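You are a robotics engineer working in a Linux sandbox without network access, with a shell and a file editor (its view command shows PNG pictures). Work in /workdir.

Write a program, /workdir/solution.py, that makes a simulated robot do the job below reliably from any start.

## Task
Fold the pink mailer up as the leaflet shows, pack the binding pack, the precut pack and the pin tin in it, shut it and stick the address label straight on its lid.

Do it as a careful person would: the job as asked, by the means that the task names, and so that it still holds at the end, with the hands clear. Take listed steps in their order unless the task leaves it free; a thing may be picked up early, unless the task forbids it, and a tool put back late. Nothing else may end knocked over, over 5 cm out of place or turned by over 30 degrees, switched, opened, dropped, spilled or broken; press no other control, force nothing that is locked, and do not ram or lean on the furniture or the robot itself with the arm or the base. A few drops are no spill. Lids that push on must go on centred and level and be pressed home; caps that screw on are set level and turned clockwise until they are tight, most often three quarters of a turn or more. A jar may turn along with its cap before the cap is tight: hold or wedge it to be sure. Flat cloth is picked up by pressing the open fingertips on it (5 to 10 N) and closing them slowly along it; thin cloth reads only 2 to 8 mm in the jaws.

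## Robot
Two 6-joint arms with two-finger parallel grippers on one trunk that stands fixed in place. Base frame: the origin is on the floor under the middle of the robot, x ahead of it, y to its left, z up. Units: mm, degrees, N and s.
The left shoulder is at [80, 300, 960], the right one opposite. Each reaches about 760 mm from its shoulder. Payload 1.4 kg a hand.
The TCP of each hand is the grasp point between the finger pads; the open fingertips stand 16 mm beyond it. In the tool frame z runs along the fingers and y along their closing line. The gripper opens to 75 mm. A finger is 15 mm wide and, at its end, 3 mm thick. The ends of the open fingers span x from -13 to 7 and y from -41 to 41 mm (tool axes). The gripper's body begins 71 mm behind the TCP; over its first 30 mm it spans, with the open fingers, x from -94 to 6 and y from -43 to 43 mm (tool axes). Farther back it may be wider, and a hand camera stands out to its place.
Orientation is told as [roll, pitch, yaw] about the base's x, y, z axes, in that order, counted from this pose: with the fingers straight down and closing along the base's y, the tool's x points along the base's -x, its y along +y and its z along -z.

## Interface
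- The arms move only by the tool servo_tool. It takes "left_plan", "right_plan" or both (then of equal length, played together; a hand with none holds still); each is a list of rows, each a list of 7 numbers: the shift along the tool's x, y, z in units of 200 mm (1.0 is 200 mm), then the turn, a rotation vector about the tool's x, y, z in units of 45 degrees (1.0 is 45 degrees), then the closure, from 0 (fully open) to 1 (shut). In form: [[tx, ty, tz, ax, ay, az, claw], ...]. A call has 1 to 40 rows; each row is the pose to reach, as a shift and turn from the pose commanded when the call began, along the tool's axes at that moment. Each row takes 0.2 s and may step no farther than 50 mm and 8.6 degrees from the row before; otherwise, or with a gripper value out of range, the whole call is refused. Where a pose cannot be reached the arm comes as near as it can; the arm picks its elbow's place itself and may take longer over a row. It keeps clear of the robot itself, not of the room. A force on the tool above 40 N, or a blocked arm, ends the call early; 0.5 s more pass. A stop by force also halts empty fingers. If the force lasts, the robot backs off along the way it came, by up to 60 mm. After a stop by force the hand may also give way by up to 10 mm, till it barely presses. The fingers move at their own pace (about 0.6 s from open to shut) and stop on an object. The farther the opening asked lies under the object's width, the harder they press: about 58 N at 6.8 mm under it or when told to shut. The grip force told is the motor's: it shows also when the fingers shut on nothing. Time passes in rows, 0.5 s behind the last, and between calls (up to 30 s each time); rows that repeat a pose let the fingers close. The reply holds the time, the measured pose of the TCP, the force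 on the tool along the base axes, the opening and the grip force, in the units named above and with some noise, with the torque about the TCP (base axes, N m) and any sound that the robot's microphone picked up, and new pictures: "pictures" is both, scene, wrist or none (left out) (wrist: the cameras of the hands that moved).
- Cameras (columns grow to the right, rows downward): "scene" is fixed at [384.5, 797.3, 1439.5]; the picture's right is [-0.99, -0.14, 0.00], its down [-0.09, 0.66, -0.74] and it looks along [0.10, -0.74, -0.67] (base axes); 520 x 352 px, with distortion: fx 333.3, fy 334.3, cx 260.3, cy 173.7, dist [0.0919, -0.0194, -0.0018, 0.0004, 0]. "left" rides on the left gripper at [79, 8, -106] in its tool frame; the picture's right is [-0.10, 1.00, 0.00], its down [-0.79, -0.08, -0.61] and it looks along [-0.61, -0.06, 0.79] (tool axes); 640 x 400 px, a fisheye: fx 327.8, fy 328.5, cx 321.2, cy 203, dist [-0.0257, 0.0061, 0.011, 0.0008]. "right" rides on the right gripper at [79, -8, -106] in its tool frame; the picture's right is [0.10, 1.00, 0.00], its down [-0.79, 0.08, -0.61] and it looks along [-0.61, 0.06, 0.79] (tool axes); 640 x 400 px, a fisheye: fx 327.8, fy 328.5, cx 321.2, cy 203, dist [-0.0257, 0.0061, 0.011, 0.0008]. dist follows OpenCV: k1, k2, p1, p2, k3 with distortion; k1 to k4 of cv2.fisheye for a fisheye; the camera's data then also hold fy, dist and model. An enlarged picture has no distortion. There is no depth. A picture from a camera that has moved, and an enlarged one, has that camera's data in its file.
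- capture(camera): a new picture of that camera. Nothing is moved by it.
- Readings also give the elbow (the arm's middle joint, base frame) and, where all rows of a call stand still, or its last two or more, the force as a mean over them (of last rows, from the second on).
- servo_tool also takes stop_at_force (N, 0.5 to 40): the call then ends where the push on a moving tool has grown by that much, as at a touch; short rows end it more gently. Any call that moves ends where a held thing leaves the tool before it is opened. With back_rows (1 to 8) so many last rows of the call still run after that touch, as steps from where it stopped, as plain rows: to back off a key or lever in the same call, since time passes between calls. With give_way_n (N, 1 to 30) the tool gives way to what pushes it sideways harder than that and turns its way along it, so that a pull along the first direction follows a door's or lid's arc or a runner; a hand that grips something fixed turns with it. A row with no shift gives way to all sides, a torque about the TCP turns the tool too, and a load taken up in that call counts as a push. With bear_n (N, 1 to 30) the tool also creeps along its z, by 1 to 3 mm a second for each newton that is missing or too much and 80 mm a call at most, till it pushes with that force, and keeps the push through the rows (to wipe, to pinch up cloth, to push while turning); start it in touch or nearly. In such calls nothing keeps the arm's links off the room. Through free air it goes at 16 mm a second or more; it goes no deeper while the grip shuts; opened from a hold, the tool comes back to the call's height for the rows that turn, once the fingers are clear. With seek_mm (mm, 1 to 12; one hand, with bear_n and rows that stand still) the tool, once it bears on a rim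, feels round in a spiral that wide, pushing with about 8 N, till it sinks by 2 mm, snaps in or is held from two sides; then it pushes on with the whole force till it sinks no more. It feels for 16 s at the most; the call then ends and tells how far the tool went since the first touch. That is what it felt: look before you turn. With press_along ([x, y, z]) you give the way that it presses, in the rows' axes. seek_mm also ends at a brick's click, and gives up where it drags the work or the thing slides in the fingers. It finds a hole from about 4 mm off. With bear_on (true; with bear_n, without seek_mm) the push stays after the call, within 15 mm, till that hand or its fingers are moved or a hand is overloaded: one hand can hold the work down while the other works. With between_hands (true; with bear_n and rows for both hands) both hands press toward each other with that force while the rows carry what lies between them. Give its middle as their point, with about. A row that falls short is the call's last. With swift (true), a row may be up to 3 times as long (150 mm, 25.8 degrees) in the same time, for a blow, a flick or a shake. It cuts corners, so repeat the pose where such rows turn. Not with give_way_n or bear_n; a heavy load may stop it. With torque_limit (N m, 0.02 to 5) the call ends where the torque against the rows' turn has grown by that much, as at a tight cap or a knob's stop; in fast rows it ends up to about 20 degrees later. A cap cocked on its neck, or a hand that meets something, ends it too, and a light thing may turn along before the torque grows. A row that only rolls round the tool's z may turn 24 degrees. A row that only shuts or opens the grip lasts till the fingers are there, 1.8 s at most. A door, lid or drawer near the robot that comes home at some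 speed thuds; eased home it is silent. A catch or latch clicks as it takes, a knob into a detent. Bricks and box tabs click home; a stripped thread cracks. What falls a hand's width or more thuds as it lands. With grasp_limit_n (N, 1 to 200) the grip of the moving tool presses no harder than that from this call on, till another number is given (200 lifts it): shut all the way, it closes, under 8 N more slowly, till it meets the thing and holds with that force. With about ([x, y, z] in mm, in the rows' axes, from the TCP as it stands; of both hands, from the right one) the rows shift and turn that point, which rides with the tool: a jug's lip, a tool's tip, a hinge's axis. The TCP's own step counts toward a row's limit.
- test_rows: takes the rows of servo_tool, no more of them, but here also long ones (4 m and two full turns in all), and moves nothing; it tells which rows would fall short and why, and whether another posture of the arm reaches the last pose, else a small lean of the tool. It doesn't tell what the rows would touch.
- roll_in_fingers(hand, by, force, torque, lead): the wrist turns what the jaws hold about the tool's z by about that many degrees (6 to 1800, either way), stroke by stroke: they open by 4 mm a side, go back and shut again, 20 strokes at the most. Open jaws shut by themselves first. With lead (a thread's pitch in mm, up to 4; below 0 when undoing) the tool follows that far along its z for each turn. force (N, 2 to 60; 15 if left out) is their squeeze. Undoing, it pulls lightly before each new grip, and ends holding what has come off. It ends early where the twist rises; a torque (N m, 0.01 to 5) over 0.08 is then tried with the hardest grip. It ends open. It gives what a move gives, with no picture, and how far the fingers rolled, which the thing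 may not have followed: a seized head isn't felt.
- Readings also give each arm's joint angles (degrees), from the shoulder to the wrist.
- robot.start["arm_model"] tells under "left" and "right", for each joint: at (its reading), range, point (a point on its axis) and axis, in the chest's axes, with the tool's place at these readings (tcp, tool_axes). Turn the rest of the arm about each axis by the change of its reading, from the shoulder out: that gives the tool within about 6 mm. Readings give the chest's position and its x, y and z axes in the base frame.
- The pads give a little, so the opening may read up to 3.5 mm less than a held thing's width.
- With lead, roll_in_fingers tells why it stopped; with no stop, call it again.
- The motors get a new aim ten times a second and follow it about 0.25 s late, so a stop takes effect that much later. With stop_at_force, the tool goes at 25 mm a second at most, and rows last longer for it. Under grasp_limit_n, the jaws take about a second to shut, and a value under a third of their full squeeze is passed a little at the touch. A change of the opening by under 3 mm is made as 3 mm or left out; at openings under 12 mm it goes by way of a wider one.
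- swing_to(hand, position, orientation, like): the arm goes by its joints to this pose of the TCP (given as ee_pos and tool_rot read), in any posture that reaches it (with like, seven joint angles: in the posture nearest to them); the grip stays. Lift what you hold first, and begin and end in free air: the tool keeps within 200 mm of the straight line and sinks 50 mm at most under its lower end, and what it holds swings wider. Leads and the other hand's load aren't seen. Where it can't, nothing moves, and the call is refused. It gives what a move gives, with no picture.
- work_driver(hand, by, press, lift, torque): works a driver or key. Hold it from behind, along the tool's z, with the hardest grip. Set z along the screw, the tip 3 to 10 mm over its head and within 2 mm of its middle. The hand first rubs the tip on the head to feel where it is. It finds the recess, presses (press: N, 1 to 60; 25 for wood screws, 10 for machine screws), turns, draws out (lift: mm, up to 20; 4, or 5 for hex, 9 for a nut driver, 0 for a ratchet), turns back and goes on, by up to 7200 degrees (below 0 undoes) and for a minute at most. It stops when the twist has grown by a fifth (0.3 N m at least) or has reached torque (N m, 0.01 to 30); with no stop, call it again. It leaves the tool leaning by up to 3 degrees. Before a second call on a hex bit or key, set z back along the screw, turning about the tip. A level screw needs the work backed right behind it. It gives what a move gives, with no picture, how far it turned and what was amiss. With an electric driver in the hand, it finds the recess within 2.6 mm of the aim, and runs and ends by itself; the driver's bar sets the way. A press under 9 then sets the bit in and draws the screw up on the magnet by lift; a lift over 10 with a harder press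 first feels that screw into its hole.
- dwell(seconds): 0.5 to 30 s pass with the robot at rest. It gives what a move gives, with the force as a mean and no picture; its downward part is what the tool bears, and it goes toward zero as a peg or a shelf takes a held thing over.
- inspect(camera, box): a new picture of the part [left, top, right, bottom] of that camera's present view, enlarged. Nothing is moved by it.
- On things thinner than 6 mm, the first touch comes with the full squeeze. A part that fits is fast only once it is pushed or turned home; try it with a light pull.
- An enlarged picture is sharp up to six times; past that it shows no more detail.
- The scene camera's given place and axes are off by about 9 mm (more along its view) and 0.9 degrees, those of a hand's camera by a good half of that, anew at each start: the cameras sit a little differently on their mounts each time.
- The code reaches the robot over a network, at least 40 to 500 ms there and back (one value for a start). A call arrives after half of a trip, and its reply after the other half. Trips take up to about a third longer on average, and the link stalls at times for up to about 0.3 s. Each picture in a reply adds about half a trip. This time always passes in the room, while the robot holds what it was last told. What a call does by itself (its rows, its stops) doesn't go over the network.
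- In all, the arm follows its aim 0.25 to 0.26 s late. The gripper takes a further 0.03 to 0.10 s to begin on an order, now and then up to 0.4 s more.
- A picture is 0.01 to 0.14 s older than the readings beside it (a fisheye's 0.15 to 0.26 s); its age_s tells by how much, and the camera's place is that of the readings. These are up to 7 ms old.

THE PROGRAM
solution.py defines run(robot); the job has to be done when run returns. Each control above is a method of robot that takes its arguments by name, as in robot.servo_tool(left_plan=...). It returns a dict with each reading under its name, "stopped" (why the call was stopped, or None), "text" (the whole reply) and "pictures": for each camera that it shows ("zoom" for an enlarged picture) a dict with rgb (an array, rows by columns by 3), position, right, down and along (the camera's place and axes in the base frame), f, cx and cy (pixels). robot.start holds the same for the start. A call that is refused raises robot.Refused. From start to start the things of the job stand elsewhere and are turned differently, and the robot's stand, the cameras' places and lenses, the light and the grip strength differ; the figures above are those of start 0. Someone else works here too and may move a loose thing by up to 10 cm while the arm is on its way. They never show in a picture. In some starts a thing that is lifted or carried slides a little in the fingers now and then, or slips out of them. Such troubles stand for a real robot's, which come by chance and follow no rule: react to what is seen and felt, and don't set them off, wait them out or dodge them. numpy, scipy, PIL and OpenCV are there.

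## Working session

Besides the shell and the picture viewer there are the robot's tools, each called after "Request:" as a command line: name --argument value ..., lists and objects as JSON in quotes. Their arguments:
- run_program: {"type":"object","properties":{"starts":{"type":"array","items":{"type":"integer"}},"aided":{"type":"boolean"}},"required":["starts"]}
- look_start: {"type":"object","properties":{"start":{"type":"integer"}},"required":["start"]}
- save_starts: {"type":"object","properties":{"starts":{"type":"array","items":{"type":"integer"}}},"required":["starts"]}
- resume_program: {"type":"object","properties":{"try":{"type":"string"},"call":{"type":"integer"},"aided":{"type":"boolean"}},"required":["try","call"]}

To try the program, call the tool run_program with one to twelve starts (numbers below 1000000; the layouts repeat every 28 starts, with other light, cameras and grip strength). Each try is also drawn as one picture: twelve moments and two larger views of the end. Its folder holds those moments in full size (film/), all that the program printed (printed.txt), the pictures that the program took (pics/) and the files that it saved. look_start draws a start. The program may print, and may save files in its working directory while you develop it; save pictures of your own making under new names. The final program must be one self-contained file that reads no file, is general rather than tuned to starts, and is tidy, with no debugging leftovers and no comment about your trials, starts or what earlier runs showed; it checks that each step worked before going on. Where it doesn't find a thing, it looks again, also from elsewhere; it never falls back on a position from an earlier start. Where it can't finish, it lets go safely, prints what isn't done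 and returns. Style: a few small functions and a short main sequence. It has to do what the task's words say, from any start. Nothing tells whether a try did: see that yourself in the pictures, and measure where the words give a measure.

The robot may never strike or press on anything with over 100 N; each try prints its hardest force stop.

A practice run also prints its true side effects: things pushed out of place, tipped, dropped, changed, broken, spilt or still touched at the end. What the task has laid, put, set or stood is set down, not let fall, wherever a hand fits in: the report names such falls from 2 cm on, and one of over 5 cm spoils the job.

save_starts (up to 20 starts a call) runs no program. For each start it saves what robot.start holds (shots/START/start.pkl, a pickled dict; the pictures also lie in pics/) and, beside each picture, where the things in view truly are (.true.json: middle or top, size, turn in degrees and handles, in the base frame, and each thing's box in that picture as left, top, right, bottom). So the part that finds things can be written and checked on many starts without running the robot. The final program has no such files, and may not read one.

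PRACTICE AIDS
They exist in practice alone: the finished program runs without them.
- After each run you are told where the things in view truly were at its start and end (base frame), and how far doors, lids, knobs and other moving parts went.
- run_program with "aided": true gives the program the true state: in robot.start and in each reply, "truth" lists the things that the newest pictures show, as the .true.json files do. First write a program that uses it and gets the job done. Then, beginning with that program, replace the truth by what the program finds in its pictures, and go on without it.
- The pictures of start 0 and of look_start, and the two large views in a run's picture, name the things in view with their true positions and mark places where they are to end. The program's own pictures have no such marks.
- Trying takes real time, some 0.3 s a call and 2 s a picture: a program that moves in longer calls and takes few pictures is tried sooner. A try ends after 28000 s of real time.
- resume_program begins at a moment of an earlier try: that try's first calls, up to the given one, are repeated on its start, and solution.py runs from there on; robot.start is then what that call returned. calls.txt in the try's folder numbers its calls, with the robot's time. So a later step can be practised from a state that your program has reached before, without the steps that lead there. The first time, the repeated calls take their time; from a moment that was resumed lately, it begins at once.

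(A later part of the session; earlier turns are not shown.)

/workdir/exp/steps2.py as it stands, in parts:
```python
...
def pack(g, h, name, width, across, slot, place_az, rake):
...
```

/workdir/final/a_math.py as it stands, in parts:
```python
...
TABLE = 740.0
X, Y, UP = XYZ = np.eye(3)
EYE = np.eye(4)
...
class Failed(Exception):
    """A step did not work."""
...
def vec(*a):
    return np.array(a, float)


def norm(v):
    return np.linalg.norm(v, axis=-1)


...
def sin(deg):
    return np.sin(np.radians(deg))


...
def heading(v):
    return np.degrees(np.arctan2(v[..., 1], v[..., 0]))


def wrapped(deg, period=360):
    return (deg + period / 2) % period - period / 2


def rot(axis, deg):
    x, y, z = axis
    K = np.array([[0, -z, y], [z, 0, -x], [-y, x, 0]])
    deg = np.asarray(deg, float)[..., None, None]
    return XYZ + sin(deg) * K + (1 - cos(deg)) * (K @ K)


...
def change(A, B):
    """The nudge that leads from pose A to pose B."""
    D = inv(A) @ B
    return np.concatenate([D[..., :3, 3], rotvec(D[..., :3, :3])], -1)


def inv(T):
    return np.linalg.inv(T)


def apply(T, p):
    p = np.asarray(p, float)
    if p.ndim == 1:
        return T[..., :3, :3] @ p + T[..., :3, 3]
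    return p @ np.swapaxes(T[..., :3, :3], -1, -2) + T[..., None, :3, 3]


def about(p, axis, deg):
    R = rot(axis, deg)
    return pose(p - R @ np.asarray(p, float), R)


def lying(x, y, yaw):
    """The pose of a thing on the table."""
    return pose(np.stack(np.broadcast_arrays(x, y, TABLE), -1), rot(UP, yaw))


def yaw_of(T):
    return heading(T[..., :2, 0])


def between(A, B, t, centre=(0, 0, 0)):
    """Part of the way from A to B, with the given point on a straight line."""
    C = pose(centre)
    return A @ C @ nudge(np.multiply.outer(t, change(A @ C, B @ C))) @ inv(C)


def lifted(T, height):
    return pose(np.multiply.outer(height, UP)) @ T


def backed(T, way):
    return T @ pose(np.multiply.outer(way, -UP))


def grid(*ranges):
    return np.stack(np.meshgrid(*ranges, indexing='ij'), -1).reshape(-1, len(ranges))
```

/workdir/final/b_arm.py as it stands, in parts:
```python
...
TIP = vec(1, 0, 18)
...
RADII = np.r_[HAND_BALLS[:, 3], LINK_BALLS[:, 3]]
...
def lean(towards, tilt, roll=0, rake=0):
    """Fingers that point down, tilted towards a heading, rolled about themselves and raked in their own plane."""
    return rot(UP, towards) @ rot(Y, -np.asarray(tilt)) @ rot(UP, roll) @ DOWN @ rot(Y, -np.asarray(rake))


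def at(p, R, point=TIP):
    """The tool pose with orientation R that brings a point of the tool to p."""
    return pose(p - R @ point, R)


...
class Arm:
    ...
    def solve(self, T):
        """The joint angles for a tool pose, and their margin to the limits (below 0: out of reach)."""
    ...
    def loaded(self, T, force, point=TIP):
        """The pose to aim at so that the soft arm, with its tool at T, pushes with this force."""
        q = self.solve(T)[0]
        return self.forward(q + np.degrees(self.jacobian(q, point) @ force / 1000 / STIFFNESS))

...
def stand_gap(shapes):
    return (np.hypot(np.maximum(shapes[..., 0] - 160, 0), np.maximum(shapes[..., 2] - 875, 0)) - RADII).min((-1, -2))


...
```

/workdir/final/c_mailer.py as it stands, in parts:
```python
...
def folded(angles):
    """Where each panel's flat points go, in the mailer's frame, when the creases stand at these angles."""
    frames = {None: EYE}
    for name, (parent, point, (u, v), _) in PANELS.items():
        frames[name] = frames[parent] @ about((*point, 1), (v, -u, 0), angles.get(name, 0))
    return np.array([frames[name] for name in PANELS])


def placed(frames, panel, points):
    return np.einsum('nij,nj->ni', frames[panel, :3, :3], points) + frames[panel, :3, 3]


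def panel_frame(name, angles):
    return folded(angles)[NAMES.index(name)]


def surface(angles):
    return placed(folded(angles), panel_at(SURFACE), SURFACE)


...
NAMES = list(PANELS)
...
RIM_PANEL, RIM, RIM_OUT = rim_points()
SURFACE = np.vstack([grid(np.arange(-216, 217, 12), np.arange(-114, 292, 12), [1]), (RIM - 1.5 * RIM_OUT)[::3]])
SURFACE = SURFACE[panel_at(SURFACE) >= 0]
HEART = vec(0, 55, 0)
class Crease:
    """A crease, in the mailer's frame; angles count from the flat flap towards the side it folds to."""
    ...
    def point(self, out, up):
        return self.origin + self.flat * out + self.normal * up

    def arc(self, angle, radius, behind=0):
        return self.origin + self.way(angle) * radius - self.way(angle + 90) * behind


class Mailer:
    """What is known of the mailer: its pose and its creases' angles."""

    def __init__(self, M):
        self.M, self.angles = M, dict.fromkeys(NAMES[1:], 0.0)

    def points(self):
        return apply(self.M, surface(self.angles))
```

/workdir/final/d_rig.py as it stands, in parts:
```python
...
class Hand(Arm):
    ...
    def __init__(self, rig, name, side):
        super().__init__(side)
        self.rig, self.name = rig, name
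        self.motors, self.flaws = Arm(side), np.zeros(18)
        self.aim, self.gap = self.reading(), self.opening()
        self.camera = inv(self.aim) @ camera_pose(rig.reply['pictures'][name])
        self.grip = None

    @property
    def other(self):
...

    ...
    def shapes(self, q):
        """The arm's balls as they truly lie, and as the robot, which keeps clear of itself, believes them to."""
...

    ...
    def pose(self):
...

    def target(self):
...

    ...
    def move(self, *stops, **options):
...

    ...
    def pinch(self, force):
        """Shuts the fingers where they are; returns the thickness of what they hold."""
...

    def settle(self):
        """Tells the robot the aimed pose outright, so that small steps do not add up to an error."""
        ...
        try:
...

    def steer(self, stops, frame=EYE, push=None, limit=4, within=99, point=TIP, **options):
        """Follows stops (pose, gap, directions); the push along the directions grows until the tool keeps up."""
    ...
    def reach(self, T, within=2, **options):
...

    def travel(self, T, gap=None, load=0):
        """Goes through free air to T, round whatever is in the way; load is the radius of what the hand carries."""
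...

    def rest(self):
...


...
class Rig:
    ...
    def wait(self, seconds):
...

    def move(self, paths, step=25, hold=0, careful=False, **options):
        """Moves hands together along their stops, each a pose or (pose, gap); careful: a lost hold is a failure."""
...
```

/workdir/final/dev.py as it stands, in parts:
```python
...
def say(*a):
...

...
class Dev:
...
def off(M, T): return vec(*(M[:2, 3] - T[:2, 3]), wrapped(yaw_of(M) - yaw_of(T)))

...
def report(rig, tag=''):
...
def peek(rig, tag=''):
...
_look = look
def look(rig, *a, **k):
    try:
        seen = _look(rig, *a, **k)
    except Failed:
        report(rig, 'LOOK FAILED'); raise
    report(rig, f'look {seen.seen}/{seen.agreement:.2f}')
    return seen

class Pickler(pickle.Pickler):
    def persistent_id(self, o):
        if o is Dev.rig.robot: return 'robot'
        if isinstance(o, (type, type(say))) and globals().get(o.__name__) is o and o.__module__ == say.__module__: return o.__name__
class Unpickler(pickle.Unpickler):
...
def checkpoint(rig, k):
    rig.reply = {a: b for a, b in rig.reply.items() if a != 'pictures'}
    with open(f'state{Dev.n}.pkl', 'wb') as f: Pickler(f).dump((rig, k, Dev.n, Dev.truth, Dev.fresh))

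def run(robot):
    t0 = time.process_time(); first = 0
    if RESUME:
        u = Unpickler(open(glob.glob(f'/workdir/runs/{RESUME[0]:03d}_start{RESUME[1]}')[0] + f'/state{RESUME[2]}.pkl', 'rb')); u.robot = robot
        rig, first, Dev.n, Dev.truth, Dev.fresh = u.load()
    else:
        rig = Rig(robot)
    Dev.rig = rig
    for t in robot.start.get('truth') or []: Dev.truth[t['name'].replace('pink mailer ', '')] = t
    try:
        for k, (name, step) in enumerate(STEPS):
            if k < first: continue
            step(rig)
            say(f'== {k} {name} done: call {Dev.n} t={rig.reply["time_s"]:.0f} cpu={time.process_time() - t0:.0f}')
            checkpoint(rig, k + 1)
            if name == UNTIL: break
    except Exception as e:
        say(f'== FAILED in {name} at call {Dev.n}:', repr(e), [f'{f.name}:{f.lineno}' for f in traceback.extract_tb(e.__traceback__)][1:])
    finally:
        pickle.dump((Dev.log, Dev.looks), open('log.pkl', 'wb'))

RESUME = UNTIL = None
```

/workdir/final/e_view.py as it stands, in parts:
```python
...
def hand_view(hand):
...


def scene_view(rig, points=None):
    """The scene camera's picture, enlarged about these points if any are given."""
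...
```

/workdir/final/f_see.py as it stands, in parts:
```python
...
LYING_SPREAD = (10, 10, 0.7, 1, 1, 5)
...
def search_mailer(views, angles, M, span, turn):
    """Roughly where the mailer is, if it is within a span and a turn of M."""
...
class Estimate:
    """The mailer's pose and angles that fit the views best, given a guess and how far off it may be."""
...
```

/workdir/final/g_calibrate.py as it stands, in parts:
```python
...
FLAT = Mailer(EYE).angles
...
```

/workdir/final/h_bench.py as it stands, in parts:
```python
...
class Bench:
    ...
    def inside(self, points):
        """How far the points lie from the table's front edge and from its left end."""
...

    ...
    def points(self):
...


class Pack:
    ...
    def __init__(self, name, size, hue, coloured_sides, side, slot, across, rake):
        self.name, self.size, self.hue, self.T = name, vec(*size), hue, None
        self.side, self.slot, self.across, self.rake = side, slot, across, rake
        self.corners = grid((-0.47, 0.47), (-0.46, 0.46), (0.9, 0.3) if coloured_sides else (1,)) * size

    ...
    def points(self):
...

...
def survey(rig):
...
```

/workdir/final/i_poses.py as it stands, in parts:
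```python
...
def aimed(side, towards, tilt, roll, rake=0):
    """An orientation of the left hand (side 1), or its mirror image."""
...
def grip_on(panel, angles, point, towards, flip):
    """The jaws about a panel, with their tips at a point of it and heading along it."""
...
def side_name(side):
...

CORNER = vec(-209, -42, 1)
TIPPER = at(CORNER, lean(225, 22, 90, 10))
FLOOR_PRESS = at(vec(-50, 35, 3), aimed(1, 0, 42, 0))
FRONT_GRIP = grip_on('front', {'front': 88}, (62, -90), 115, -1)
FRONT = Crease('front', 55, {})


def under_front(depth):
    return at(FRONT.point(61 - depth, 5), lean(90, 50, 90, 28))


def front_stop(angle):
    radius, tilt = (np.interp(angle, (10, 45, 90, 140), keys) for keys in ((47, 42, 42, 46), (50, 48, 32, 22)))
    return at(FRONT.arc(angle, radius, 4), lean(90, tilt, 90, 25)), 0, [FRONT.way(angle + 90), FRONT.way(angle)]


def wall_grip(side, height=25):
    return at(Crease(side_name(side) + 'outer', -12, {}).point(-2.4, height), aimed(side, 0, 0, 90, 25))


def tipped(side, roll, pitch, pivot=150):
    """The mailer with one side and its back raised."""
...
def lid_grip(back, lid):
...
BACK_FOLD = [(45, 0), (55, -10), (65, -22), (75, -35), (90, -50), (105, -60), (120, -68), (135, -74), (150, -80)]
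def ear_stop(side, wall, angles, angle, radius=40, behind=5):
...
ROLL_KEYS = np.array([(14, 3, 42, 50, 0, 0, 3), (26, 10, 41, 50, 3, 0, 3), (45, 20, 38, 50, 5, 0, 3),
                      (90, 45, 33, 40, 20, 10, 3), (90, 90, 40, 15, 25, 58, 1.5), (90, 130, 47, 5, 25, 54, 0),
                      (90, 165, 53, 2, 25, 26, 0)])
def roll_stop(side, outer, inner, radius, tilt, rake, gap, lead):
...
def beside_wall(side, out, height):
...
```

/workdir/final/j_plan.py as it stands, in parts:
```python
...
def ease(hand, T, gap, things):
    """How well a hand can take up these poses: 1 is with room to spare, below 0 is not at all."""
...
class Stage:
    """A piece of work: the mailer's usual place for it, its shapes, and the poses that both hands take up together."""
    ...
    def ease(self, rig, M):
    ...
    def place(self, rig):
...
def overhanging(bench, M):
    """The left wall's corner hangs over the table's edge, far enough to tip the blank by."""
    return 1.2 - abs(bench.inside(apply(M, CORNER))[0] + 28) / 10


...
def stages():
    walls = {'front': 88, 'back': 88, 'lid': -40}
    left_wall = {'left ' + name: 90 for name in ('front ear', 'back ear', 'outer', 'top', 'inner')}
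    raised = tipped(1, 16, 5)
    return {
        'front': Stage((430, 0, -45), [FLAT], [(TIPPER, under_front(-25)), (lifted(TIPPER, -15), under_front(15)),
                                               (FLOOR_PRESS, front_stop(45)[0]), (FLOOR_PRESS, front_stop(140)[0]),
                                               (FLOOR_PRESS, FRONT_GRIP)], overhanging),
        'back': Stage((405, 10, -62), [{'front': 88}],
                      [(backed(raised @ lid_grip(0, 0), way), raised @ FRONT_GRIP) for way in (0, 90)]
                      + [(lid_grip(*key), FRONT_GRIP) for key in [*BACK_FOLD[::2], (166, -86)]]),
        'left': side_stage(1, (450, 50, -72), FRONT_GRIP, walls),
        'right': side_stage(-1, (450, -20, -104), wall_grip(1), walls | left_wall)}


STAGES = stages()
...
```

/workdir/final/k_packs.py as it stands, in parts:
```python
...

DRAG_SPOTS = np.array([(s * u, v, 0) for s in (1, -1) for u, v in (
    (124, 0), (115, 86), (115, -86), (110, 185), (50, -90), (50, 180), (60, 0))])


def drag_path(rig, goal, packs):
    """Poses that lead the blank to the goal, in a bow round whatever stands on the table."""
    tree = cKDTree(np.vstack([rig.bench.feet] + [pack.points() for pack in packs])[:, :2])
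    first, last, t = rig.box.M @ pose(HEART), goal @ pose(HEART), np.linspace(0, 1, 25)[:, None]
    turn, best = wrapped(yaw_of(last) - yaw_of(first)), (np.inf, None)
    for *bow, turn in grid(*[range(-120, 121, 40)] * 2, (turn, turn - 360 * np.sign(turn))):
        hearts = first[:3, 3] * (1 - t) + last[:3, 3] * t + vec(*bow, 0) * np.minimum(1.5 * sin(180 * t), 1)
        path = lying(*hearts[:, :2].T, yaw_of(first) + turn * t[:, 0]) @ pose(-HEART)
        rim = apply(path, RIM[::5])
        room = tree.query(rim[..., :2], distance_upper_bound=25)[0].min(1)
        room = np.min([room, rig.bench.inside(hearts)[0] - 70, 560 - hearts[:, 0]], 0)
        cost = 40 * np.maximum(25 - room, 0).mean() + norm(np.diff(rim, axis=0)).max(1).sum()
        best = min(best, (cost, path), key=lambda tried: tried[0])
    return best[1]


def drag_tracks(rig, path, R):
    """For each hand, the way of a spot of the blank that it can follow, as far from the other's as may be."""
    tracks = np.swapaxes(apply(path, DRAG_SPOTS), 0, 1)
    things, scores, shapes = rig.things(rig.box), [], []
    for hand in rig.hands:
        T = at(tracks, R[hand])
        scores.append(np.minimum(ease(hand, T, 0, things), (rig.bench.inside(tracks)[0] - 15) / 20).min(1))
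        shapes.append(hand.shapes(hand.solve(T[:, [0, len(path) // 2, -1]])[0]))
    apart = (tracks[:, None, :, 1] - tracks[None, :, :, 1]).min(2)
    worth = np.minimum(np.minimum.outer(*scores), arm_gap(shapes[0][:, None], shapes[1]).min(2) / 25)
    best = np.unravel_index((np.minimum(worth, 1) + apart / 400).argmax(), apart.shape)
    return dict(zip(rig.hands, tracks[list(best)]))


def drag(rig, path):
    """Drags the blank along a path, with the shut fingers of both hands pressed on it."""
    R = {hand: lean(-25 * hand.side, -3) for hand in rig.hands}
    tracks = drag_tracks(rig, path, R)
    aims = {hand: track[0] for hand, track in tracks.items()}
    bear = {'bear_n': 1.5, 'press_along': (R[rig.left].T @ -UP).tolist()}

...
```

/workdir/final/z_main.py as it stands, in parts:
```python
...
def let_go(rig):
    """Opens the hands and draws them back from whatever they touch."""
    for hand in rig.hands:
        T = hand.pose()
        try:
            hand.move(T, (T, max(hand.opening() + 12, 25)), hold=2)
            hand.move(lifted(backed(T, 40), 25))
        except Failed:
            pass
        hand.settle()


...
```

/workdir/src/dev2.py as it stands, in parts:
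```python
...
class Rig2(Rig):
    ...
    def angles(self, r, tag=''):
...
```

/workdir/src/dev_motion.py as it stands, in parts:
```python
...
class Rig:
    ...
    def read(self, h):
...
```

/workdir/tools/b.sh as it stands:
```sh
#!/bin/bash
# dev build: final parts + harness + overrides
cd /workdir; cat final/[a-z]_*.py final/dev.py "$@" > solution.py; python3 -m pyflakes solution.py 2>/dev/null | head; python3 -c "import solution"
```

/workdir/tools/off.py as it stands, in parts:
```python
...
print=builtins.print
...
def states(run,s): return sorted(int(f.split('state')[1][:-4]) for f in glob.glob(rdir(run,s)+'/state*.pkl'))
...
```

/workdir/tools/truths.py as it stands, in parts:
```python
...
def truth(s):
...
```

```bash
cd /workdir && python3 - <<'E'
def edit(p,*pairs):
    p='/workdir/final/'+p; s=open(p).read()
    for a,b in zip(pairs[::2],pairs[1::2]):
        assert s.count(a)==1,(p,a,s.count(a))
        s=s.replace(a,b)
    open(p,'w').write(s)
open('/workdir/tools/ed.py','w').write('''def edit(p,*pairs):
    p='/workdir/final/'+p; s=open(p).read()
    for a,b in zip(pairs[::2],pairs[1::2]):
        assert s.count(a)==1,(p,a,s.count(a))
        s=s.replace(a,b)
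    open(p,'w').write(s)
def cut(p,a,b,new):
    p='/workdir/final/'+p; s=open(p).read()
    i=s.index(a); j=s.index(b,i+1) if b else len(s)
    open(p,'w').write(s[:i]+new+s[j:])
''')
exec(open('/workdir/tools/ed.py').read())
cut('i_poses.py','CORNER = ','def wall_grip','''CORNER = vec(-209, -42, 1)
TIPPER = lean(215, 20, 90, 10)
FLOOR_PRESS = at(vec(-50, 40, 3), aimed(1, 0, 42, 0))
FIRST_GRIP = grip_on('front', {'front': 88}, (55, -90), 60, 1)
FRONT_GRIP = grip_on('front', {'front': 88}, (62, -90), 115, -1)
FRONT = Crease('front', 55, {})


def under_front(depth, height=7):
    return at(FRONT.point(61 - depth, height), lean(90, 52, -90, 15))


def front_stop(angle, behind=4):
    radius, tilt, rake = (np.interp(angle, (10, 45, 90, 140), keys)
                          for keys in ((45, 42, 42, 46), (52, 48, 30, 20), (15, 22, 32, 35)))
    return at(FRONT.arc(angle, radius, behind), lean(90, tilt, -90, rake)), 0, [FRONT.way(angle + 90), FRONT.way(angle)]


''')
edit('j_plan.py','''    return 1.2 - abs(bench.inside(apply(M, CORNER))[0] + 28) / 10
''','''    return np.minimum(1.3 - abs(bench.inside(apply(M, CORNER))[0] + 25) / 9, (yaw_of(inv(bench.frame) @ M) + 34) / 10)
''','''        'front': Stage((430, 0, -45), [FLAT], [(TIPPER, under_front(-25)), (lifted(TIPPER, -15), under_front(15)),
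                                               (FLOOR_PRESS, front_stop(45)[0]), (FLOOR_PRESS, front_stop(140)[0]),
                                               (FLOOR_PRESS, FRONT_GRIP)], overhanging),
''','''        'front': Stage((460, 40, -20), [FLAT], [(at(CORNER, TIPPER), under_front(-30))]
                       + [(FLOOR_PRESS, front_stop(angle)[0]) for angle in (20, 90, 140)] + [(None, FIRST_GRIP)], overhanging),
''')
edit('c_mailer.py','''    """What is known of the mailer: its pose and its creases' angles."""

    def __init__(self, M):
        self.M, self.angles = M, dict.fromkeys(NAMES[1:], 0.0)
''','''    """What is known of the mailer: its pose, its creases' angles, and how far off these may be."""

    def __init__(self, M):
        self.M, self.angles, self.doubts = M, dict.fromkeys(NAMES[1:], 0.0), {}

    def expect(self, angles, doubt):
        self.angles, self.doubts = self.angles | angles, self.doubts | dict.fromkeys(angles, doubt)
''')
cut('f_see.py','def look(',None,'''def look(rig, *hands):
    """Brings what is known of the lying mailer up to date."""
    box = rig.box
    doubts = {name: 1.5 for name, angle in box.angles.items() if abs(angle) > 5} | box.doubts
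    views = [scene_view(rig, box.points())] + [hand_view(hand) for hand in hands]
    seen = Estimate(views, box.M, box.angles, LYING_SPREAD, doubts)
    if seen.agreement < 0.7 or seen.seen < 40:
        views += [scene_view(rig)] + [hand_view(hand) for hand in rig.hands if hand not in hands]
        guesses = box.M, search_mailer(views, box.angles, box.M, 120, 36)
        seen = max((Estimate(views, M, box.angles, LYING_SPREAD, doubts) for M in guesses), key=lambda e: e.seen)
    if seen.agreement < 0.45 or seen.seen < 30:
        raise Failed('the mailer does not look as it should')
    M = lying(*seen.M[:2, 3], yaw_of(seen.M))
    for hand in rig.hands:
        if hand.hold:
            hand.grip = inv(M) @ box.M @ hand.grip
    box.M, box.angles = M, seen.angles
    box.doubts = {name: doubt for name, doubt in seen.doubts.items() if doubt > 1.5}
    return seen
''')
edit('d_rig.py','        self.grip = None\n','        self.hold, self.grip = None, EYE\n')
edit('z_main.py','        T = hand.pose()\n','        T, hand.hold = hand.pose(), None\n')
cut('k_packs.py','DRAG_SPOTS = ',None,'''DRAG_SPOTS = np.array([(s * u, v, 0) for s in (1, -1) for u, v in (
    (190, 0), (124, 30), (124, -30), (115, 86), (115, -86), (110, 185), (50, -90), (50, 205), (50, 150), (50, 90),
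    (50, 262), (60, 30), (60, -30), (15, 0))])


def drag_path(rig, goal, packs):
    """Poses that lead the mailer to the goal, in a bow round whatever stands on the table."""
    tree = cKDTree(np.vstack([rig.bench.feet] + [pack.points() for pack in packs])[:, :2])
    outline = placed(folded(rig.box.angles), RIM_PANEL[::5], RIM[::5])
    first, last, t = rig.box.M @ pose(HEART), goal @ pose(HEART), np.linspace(0, 1, 25)[:, None]
    turn, best = wrapped(yaw_of(last) - yaw_of(first)), (np.inf, None)
    for *bow, turn in grid(*[range(-120, 121, 40)] * 2, (turn, turn - 360 * np.sign(turn))):
        hearts = first[:3, 3] * (1 - t) + last[:3, 3] * t + vec(*bow, 0) * np.minimum(1.5 * sin(180 * t), 1)
        path = lying(*hearts[:, :2].T, yaw_of(first) + turn * t[:, 0]) @ pose(-HEART)
        rim = apply(path, outline)
        room = tree.query(rim[..., :2], distance_upper_bound=25)[0].min(1)
        room = np.min([room, rig.bench.inside(hearts)[0] - 70, 590 - hearts[:, 0]], 0)
        cost = 40 * np.maximum(25 - room, 0).mean() + norm(np.diff(rim, axis=0)).max(1).sum()
        best = min(best, (cost, path), key=lambda tried: tried[0])
    return best[1]


def drag_tracks(rig, path):
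    """How well the hands can follow two spots of the blank along a path, their common tilt, and the spots' tracks."""
    tracks, things, options = np.swapaxes(apply(path, DRAG_SPOTS), 0, 1), rig.things(rig.box), []
    apart = (tracks[:, None, :, 1] - tracks[:, :, 1]).min(2)
    for tilt in (-3, 10, 22):
        scores = [np.minimum(ease(hand, at(tracks, lean(-25 * hand.side, tilt)), 0, things) - 0.3,
                             (rig.bench.inside(tracks)[0] - 15) / 20).min(1) for hand in rig.hands]
        worth = np.minimum(np.minimum(np.minimum.outer(*scores), (apart - 110) / 30), 1)
        best = np.unravel_index((worth + norm(DRAG_SPOTS[:, None] - DRAG_SPOTS) / 500).argmax(), worth.shape)
        options.append((worth[best] - tilt / 60, tilt, dict(zip(rig.hands, tracks[list(best)]))))
    return max(options, key=lambda option: option[0])


def drag(rig, tilt, tracks):
    """Drags the blank with the shut fingers of both hands, pressed on it, along their tracks."""
    aims, count = {hand: track[0] for hand, track in tracks.items()}, len(tracks[rig.left])
    bear = {'bear_n': 1.5, 'press_along': (lean(0, tilt).T @ -UP).tolist()}

    def above(hand, height):
        return at(aims[hand] + height * UP, lean(-25 * hand.side, tilt))

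    def go(heights, **options):
        rig.move({hand: [above(hand, height) for height in heights] for hand in rig.hands}, **options)

    def tip(hand):
        return apply(hand.pose(), TIP) * (1, 1, 0) + TABLE * UP

    for hand in sorted(rig.hands, key=lambda hand: hand.side * (tip(hand) - aims[hand])[1]):
        hand.travel(above(hand, 50), 0)
    go((15, 0), step=15)
    go((0,), hold=5, **bear)
    tracks = {hand: track + tip(hand) - track[0] for hand, track in tracks.items()}
    for k in range(1, count + 7):
        lags = {hand: track[min(k, count - 1)] - tip(hand) for hand, track in tracks.items()}
        if k >= count and max(map(norm, lags.values())) < 4:
            break
        aims = {hand: aims[hand] + lag * min(0.8, 35 / (norm(lag) + 1e-9)) for hand, lag in lags.items()}
        go((0,), step=4, hold=1, **bear)
    aims = {hand: tip(hand) for hand in rig.hands}
    go((5, 60), step=15)
    for hand in rig.hands:
        hand.settle()


def drag_to_edge(rig):
    """Drags the blank, stroke by stroke, to where its front wall can be raised."""
    stage, goal = STAGES['front'], rig.places['front']
    enough = 0.7 * min(stage.ease(rig, goal), 1) - 0.1
    for _ in range(16):
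        look(rig)
        if stage.ease(rig, rig.box.M) > enough:
            return
        path = drag_path(rig, goal, rig.packs)
        way = np.r_[0, norm(np.diff(apply(path, DRAG_SPOTS[[1, 16]]), axis=0)).max(1).cumsum()]
        strokes = []
        for length in np.minimum(way[-1], (200, 130, 70)):
            part = path[abs(way - np.linspace(0, length, int(length / 30) + 2)[:, None]).argmin(1)]
            part[-1] = between(part[0], part[-1], 1.1, HEART)
            worth, *stroke = drag_tracks(rig, part)
            strokes.append((worth + length / 300, stroke))
        drag(rig, *max(strokes, key=lambda stroke: stroke[0])[1])
    raise Failed('the blank could not be dragged to the edge of the table')
''')
E
cat > final/l_walls.py <<'E'


# ---------------------------------------------------------------- holding the mailer

def take_hold(hand, name, grip, gap=30, way=60, thickness=1.4):
    """Takes hold of the mailer, unless the hand has this hold already; grip is the tool's pose in the mailer's frame."""
    rig, box = hand.rig, hand.rig.box
    if hand.hold and hand.hold[0] == name:
        return
    release(hand)
    for _ in range(3):
        hand.travel(backed(box.M @ grip, way), gap)
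        look(rig, hand)
        if norm(change(hand.target(), backed(box.M @ grip, way))) < 25:
            break
    hand.reach(backed(box.M @ grip, way - 20), 3)
    hand.reach(box.M @ grip)
    if not 0.5 * thickness < hand.pinch(25) < thickness + 2:
        raise Failed(f'the {hand.name} hand missed the {name}')
    hand.hold, hand.grip = (name, gap, way), inv(box.M) @ hand.target()


def release(hand):
    if hand.hold:
        (_, gap, way), hand.hold, T = hand.hold, None, hand.rig.box.M @ hand.grip
        hand.move(T, (T, gap), hold=2)
        hand.move(backed(T, way), step=20)


def carry(hand, goal):
    """Slides the held mailer to another place."""
    box = hand.rig.box
    if norm(change(box.M, goal)) > 10:
        path = drag_path(hand.rig, goal, [pack for pack in hand.rig.packs if not pack.packed])
        hand.move(*lifted(path[2::2] @ hand.grip, 3), goal @ hand.grip, hold=1)
        box.M = goal


def bear(hand, force):
    """Presses the held mailer on the table."""
    hand.move(hand.loaded(hand.rig.box.M @ hand.grip, -force * UP), step=10, hold=1)


def sweep(first, last, step):
    return np.linspace(first, last, int(abs(last - first) / step) + 2)


def check(box, name, low, high):
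    if not low <= box.angles[name] <= high:
        raise Failed(f'the {name} crease stands at {box.angles[name]:.0f} degrees')


# ---------------------------------------------------------------- the front and back walls

def tip_blank(rig):
    """Presses the overhanging corner down until the front wall is off the table; returns the blank's pose then."""
    left, M, push = rig.left, rig.box.M, None
    sagging = dict.fromkeys(('left outer', 'left top', 'left inner'), -9)
    left.reach(M @ at(CORNER + 8 * UP, TIPPER))
    for first, last in ((0, 36), (40, 44), (48, 52)):
        flap = rig.bench.frame @ pose(R=rot(Y, -sweep(first, last, 9))) @ inv(rig.bench.frame) @ M
        stops = [(at(p, M[:3, :3] @ TIPPER), 0, XYZ) for p in apply(flap, CORNER)]
        push = left.steer(stops, push=push, within=2.5, hold=1)
        guess = flap[-1] @ inv(panel_frame('left inner', sagging))
        views = [scene_view(rig, apply(guess, SURFACE)), hand_view(rig.right)]
        seen = max((Estimate(views, lifted(guess, height), FLAT | sagging, (10, 10, 10, 5, 4, 4), dict.fromkeys(sagging, 3), 25)
                    for height in (0, -20)), key=lambda e: e.seen)
        note_tip(rig, guess, seen)
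        if seen.agreement > 0.6 and apply(seen.M, FRONT.point(61, 0))[2] > TABLE + 25:
            return seen.M
    raise Failed('the blank did not tip')


def get_under_front(rig):
    """Slips the right hand's fingers under the front wall while the left hand tips the blank."""
    left, right, box = rig.left, rig.right, rig.box
    drag_to_edge(rig)
    left.travel(box.M @ at(CORNER + 40 * UP, TIPPER), 0)
    right.travel(box.M @ under_front(-45, 30), 0)
    look(rig, left, right)
    if overhanging(rig.bench, box.M) < 0:
        raise Failed('the blank has been moved')
    raised = tip_blank(rig)
    M, height = lying(*raised[:2, 3], yaw_of(raised)), apply(raised, FRONT.point(61, 0))[2] - TABLE
    right.reach(M @ under_front(-20, max(height - 28, 7)))
    right.reach(M @ under_front(20, max(height - 28, 7)))
    right.reach(M @ under_front(20, max(height - 15, 18)))
    left.move(box.M @ at(CORNER, TIPPER), box.M @ at(CORNER + 50 * UP, TIPPER), step=5)
    box.expect({'front': np.degrees(np.arctan2(max(height - 12, 21), 41))}, 8)


def fold_front(rig):
    left, right, box = rig.left, rig.right, rig.box
    look(rig)
    if box.angles['front'] < 30:
        get_under_front(rig)
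    else:
        right.travel(box.M @ front_stop(box.angles['front'], 25)[0], 0)
    left.travel(lifted(box.M @ FLOOR_PRESS, 60), 30)
    left.move(box.M @ FLOOR_PRESS, left.loaded(box.M @ FLOOR_PRESS, -22 * UP), step=10, hold=1)
    look(rig, left, right)
    check(box, 'front', 12, 100)
    stops = [front_stop(angle) for angle in sweep(box.angles['front'], 140, 13)]
    box.expect({'front': 45}, 20)
    right.steer(stops, box.M, limit=8, within=5)
    rig.wait(30)
    right.move(*[box.M @ front_stop(angle)[0] for angle in sweep(130, 70, 12)], box.M @ front_stop(70, 25)[0], step=15)
    left.move(box.M @ FLOOR_PRESS, lifted(box.M @ FLOOR_PRESS, 90), step=15)
    box.expect({'front': 82}, 8)
    look(rig, left, right)
    check(box, 'front', 72, 100)
    left.rest()


def hold_front(rig, place):
    """Has the right hand hold the front wall, with the mailer at one of its places."""
    if not rig.right.hold and abs(wrapped(yaw_of(rig.box.M) - yaw_of(place))) > 15:
        take_hold(rig.right, 'middle of the front wall', FIRST_GRIP)
        carry(rig.right, place)
    take_hold(rig.right, 'front wall', FRONT_GRIP)
    rig.box.expect({'front': 88}, 3)
    carry(rig.right, place)


def take_lid(rig):
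    """Tips the blank by its front wall, takes the lid's corner and lays the floor down again."""
    left, right, box = rig.left, rig.right, rig.box
    back, lid = box.angles['back'], box.angles['lid']
    share = np.clip(1 - back / 20, 0, 1)
    raised = box.M @ tipped(1, 16 * share, 5 * share)
    left.travel(lifted(backed(raised @ lid_grip(back, lid), 90), 60 * share), 55)
    right.move(raised @ right.grip, step=10, hold=2)
    left.move(backed(raised @ lid_grip(back, lid), 90))
    views = [scene_view(rig, apply(raised, surface(box.angles))), hand_view(left)]
    seen = Estimate(views, raised, box.angles, (6, 6, 6, 4, 4, 3), {'front': 3, 'back': 3, 'lid': 3}, 20)
    note_tip(rig, raised, seen)
    left.reach(seen.M @ lid_grip(seen.angles['back'], seen.angles['lid']))
    if not 0.7 < left.pinch(58) < 3.5:
        raise Failed('the left hand missed the lid')
    ts = np.linspace(0.1, 1, 10)
    lowered = [box.M @ tipped(1, 16 * share * (1 - t * t), 5 * share * (1 - t)) for t in ts]
    rig.move({left: [M @ lid_grip(back + 35 * share * t, lid + 5 * share * t) for M, t in zip(lowered, ts)],
              right: [M @ right.grip for M in lowered]})


def fold_back(rig, peak=166):
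    left, right, box = rig.left, rig.right, rig.box
    hold_front(rig, rig.places['back'])
    look(rig)
    take_lid(rig)
    bear(right, 12)
    keys = [key for key in BACK_FOLD if key[0] > box.angles['back']] + [(peak - 6, -84), (peak, -86)]
    box.expect({'back': 45, 'lid': -20}, 20)
    left.steer([(lid_grip(*key), 0, [Y, UP]) for key in keys], box.M, limit=10, within=6)
    note_peak(rig)
    rig.wait(30)
    left.steer([(lid_grip(*key), 0, [Y, UP]) for key in ((150, -72), (130, -56), (110, -40), (97, -25))], box.M, limit=10, within=6)
    T = box.M @ lid_grip(92, -30)
    left.move(T, (T, 50), hold=2)
    left.move(backed(T, 100))
    box.expect({'back': 90, 'lid': -40}, 8)
    box.expect({'left back ear': -25, 'right back ear': -25}, 12)
    look(rig, left)
    check(box, 'back', 83, 104)


# ---------------------------------------------------------------- the ears and the side walls

def push_ear(hand, wall, peak):
    rig, box, name = hand.rig, hand.rig.box, f'{hand.name} {wall} ear'

    def stop(*where):
        return ear_stop(hand.side, wall, box.angles, *where)

    first = box.angles[name]
    start = box.M @ (stop(first, 48, 22) if first < 30 else stop(first, 40, 14))[0]
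    hand.travel(lifted(backed(start, 60), 40), 0)
    hand.move(backed(start, 60), start, step=20)
    stops, leave = [stop(angle) for angle in (*sweep(first, peak, 17), peak)], [stop(a)[0] for a in (peak - 30, 100, 65)]
    box.expect({name: 45}, 25)
    hand.steer(stops, box.M)
    note_peak(rig)
    rig.wait(30)
    hand.move(*box.M @ leave, backed(box.M @ leave[-1], 70))
    box.expect({name: 86}, 8)
    box.expect({wall: box.angles[wall]}, 4)
    look(rig, hand)


def fold_ear(hand, wall):
    box, name, peak = hand.rig.box, f'{hand.name} {wall} ear', 150
    for _ in range(4):
        if box.angles[name] < 84:
            push_ear(hand, wall, peak)
            peak = min(peak + np.clip((89 - box.angles[name]) / 0.6, 6, 18), 178)
    check(box, name, 80, 108)


def get_under_side(hand):
    """Slips the fingers under the flat side wall while the other hand tips the mailer."""
    rig, box, side, holder = hand.rig, hand.rig.box, hand.side, hand.other
    hand.travel(lifted(box.M @ beside_wall(side, 150, 12), 80), 0)
    hand.move(box.M @ beside_wall(side, 150, 12), step=20)
    holder.move(box.M @ tipped(side, 8, 2, 150 if side > 0 else 93) @ holder.grip, step=10, hold=2)
    note_peak(rig)
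    hand.move(box.M @ beside_wall(side, 107, 6), step=15)
    rig.move({hand: [box.M @ roll_stop(side, *key)[0] for key in ROLL_KEYS[:2]],
              holder: [box.M @ holder.grip, holder.loaded(box.M @ holder.grip, -8 * UP)]}, step=10)


def lock_side(hand):
    """Squeezes the rolled wall and presses it down until its tabs click into the floor."""
    rig, M, side = hand.rig, hand.rig.box.M, hand.side
    rig.heard = ''
    hand.move((M @ wall_grip(side, 14), 0), hold=6, grasp_limit_n=30)
    for force in (8, 12, 15, 20):
        if rig.heard.count('click') < 2:
            hand.move(hand.loaded(M @ wall_grip(side, 12), -force * UP), step=4, hold=3, grasp_limit_n=5)
    hand.move(M @ wall_grip(side, 10), (M @ wall_grip(side, 10), 22), hold=1)
    hand.move(lifted(M @ wall_grip(side), 65), step=15)


def fold_side(hand):
    rig, box, side = hand.rig, hand.rig.box, hand.side
    creases = [side_name(side) + part for part in ('outer', 'top', 'inner')]
    get_under_side(hand)
    note_peak(rig)
    keys = np.vstack([np.linspace(a, b, 5)[1:] for a, b in zip(ROLL_KEYS[2:], ROLL_KEYS[3:])])
    box.expect(dict.fromkeys(creases, 30), 15)
    hand.steer([roll_stop(side, *key) for key in keys], box.M, step=12)
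    note_peak(rig)
    lock_side(hand)
    if 'click' in rig.heard:
        box.expect(dict.fromkeys([*creases, f'{hand.name} front ear', f'{hand.name} back ear', 'front', 'back'], 90), 2)
    look(rig, hand)
    check(box, creases[0], 82, 98)


def build_side(rig, side):
    """Folds one side's ears in and rolls its wall over them, while the other hand holds the mailer."""
    hand = rig.hand(side)
    if side > 0:
        hold_front(rig, rig.places['left'])
    else:
        hold_wall(rig.left, rig.places['right'])
    bear(hand.other, 8)
    look(rig, hand)
    fold_ear(hand, 'front')
    fold_ear(hand, 'back')
    fold_side(hand)


def hold_wall(hand, place):
    """Has a hand hold its locked side wall, with the mailer at a place."""
    take_hold(hand, 'side wall', wall_grip(hand.side), 28, 65, 6)
    release(hand.other)
    hand.other.rest()
    carry(hand, place)
E
python3 - <<'E'
exec(open('/workdir/tools/ed.py').read())
edit('h_bench.py','self.name, self.size, self.hue, self.T = name, vec(*size), hue, None','self.name, self.size, self.hue, self.T, self.packed = name, vec(*size), hue, None, False')
edit('dev.py','class Pickler(','''def note_peak(rig):
    import inspect; peek(rig, inspect.stack()[1].function)
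def note_tip(rig, guess, seen):
    report(rig, f'tip {seen.seen}/{seen.agreement:.2f} guess {np.int32([*guess[:3, 3], yaw_of(guess), np.degrees(np.arccos(guess[2, 2]))])} seen {np.int32([*seen.M[:3, 3], yaw_of(seen.M), np.degrees(np.arccos(seen.M[2, 2]))])} front z {apply(seen.M, FRONT.point(61, 0))[2] - TABLE:.0f}')

class Pickler(''','''        rig, first, Dev.n, Dev.truth, Dev.fresh = u.load()
''','''        rig, first, Dev.n, Dev.truth, Dev.fresh = u.load(); patch(rig)
''','RESUME = UNTIL = None','''RESUME = UNTIL = None
def patch(rig): pass
_put = put
def put(hand, pack, grasp, T, height):
    _put(hand, pack, grasp, T, height)
    t = Dev.truth[pack.name]
    say(f'[{Dev.n}] put', pack.name, hand.name, np.int32([*T[:2, 3], yaw_of(T)]), 'seen', off(pack.T, T), 'true', t['centre'], t['tilt'])
_plan = plan
def plan(rig):
    _plan(rig); say(rig.bench.edge, rig.bench.end, [(k, np.int32([*M[:2,3],yaw_of(M)]).tolist(), round(float(STAGES[k].ease(rig,M)),1)) for k,M in rig.places.items()])
def prepare(rig): survey(rig); plan(rig)
STEPS = [('cal', calibrate), ('plan', prepare), ('clear', clear_table), ('drag', drag_to_edge), ('front', fold_front), ('back', fold_back),
         ('left', lambda rig: build_side(rig, 1)), ('right', lambda rig: build_side(rig, -1))]''')
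E
echo "" > exp/f0.py; tools/b.sh exp/f0.py
cat > /tmp/p1.py <<'E'
exec(open('/workdir/tools/off.py').read())
def load(s):
    u=Unpickler(open(f'/tmp/rig{s}.pkl','rb')); u.robot=None; return u.load()
for s in (1,4,5,10,14,20,22,25):
    rig=load(s); S._plan(rig)
    print(s,rig.bench.edge.round(),rig.bench.end,[(k,np.int32([*M[:2,3],yaw_of(M)]).tolist(),round(float(STAGES[k].ease(rig,M)),1)) for k,M in rig.places.items()])
    for p in rig.packs: p.T=lying(0,900,0)
    S.look=lambda rig:None
    def fdrag(rig,tilt,tracks):
        a,b=tracks.values(); c,d=(a[0]+b[0])/2,(a[-1]+b[-1])/2
        turn=wrapped(heading(a[-1]-b[-1])-heading(a[0]-b[0]))
        rig.box.M=between(rig.box.M,pose(d-c)@about(c,UP,turn)@rig.box.M,0.88,HEART)
        print('    ',tilt,len(a),int(norm(a[0]-b[0])),[round(float(h.solve(at(t,lean(-25*h.side,tilt)))[1].min())) for h,t in tracks.items()],np.int32([*rig.box.M[:2,3],yaw_of(rig.box.M)]),end='')
    S.drag=fdrag
    drag_to_edge(rig); print()
E
python3 /tmp/p1.py
```

```text
1 [202.   0.] 320 [('front', [400, 49, -16], 0.1), ('back', [353, -26, -66], 1.1), ('left', [450, 50, -72], 1.4), ('right', [442, -20, -104], 1.4)]
     10 8 365 [38, 15] [387  26   4]     -3 4 352 [42, 40] [399  48 -15]
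4 [303.   0.] 318 [('front', [490, 40, -20], 1.2), ('back', [405, 10, -62], 1.5), ('left', [450, 50, -72], 2.5), ('right', [450, -20, -104], 2.6)]
     -3 4 187 [36, 18] [472  40 -30]     -3 3 281 [30, 12] [489  39 -20]
5 [361.   0.] 268 [('front', [550, 13, -16], 1.0), ('back', [465, 55, -54], 1.1), ('left', [450, 50, -72], 1.1), ('right', [450, -20, -104], 1.7)]
     22 8 255 [24, 15] [506 -83 -44]     10 7 187 [20, 18] [548   9 -16]
10 [248.   0.] 370 [('front', [438, 31, -16], 1.1), ('back', [405, 10, -62], 1.3), ('left', [450, 50, -72], 2.2), ('right', [428, -2, -104], 1.0)]
     -3 6 255 [18, 17] [384 -28 -75]     10 8 241 [51, 27] [432  25 -20]
14 [255.  -0.] 426 [('front', [438, 94, -20], 1.1), ('back', [399, 10, -62], 1.0), ('left', [450, 50, -72], 1.8), ('right', [406, 52, -108], 1.1)]
     10 8 316 [16, 25] [ 401  153 -105]     -3 6 316 [40, 13] [409 112 -57]     10 5 318 [41, 15] [436  94 -21]
20 [251.  -0.] 332 [('front', [438, 85, -16], 0.7), ('back', [405, 10, -62], 1.2), ('left', [450, 50, -72], 2.6), ('right', [442, 7, -104], 1.1)]
     -3 8 187 [16, 24] [438  55 -20]
22 [298.   0.] 414 [('front', [482, 49, -24], 1.1), ('back', [405, 10, -62], 1.4), ('left', [450, 50, -72], 1.8), ('right', [444, -20, -104], 1.1)]
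     22 6 265 [56, 27] [449  60 -49]     -3 4 187 [36, 12] [480  49 -24]
25 [346.   0.] 476 [('front', [528, 49, -24], 0.8), ('back', [449, 19, -58], 1.1), ('left', [450, 50, -72], 2.5), ('right', [450, -20, -104], 1.7)]
     10 6 211 [25, 12] [545 116  88]     10 6 176 [40, 13] [552  70  43]     10 6 194 [28, 16] [534  47  -8]
```

```bash
cd /workdir && python3 - <<'E'
exec(open('/workdir/tools/ed.py').read())
edit('b_arm.py','''    return (np.hypot(np.maximum(shapes[..., 0] - 160, 0), np.maximum(shapes[..., 2] - 875, 0)) - RADII).min((-1, -2))
''','''    """How far the arm stays from the robot's stand: a slab, with a post under each end."""
    x, y, z = np.moveaxis(shapes, -1, 0)
    return (np.hypot(np.maximum(x - 160, 0), np.maximum(z - 875, np.maximum(815 - z, 0) * (abs(y) < 320))) - RADII).min((-1, -2))
''')
edit('dev.py','''dump((rig, k, Dev.n, Dev.truth, Dev.fresh))
''','''dump((rig, k, Dev.n, Dev.truth, Dev.fresh))
    with open('states.txt', 'a') as f: builtins.print(Dev.n, *signature(rig.reply), file=f)

def signature(r): return np.r_[r['time_s'], r['left_ee_pos'], r['right_ee_pos']]
def state_for(start):
    found = [(round(norm(row[1:] - signature(start)) / 3), -int(f.split('/')[-2][:3]), f.replace('states.txt', f'state{int(row[0])}.pkl'))
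             for f in glob.glob('/workdir/runs/*/states.txt') for row in np.loadtxt(f, ndmin=2)]
    say('resumed', min(found)); return min(found)[2]
''','''    if RESUME:
        u = Unpickler(open(glob.glob(f'/workdir/runs/{RESUME[0]:03d}_start{RESUME[1]}')[0] + f'/state{RESUME[2]}.pkl', 'rb')); u.robot = robot
''','''    if robot.start['time_s'] > 5:
        u = Unpickler(open(state_for(robot.start), 'rb')); u.robot = robot
''')
E
echo "UNTIL='back'" > exp/f0.py; tools/b.sh exp/f0.py; python3 /tmp/p1.py | head -2
```

```text
1 [202.   0.] 320 [('front', [400, 49, -16], 0.1), ('back', [353, -26, -66], 1.1), ('left', [450, 50, -72], 1.4), ('right', [442, -20, -104], 1.4)]
     10 8 365 [38, 15] [387  26   4]     -3 4 352 [42, 40] [399  48 -15]
```

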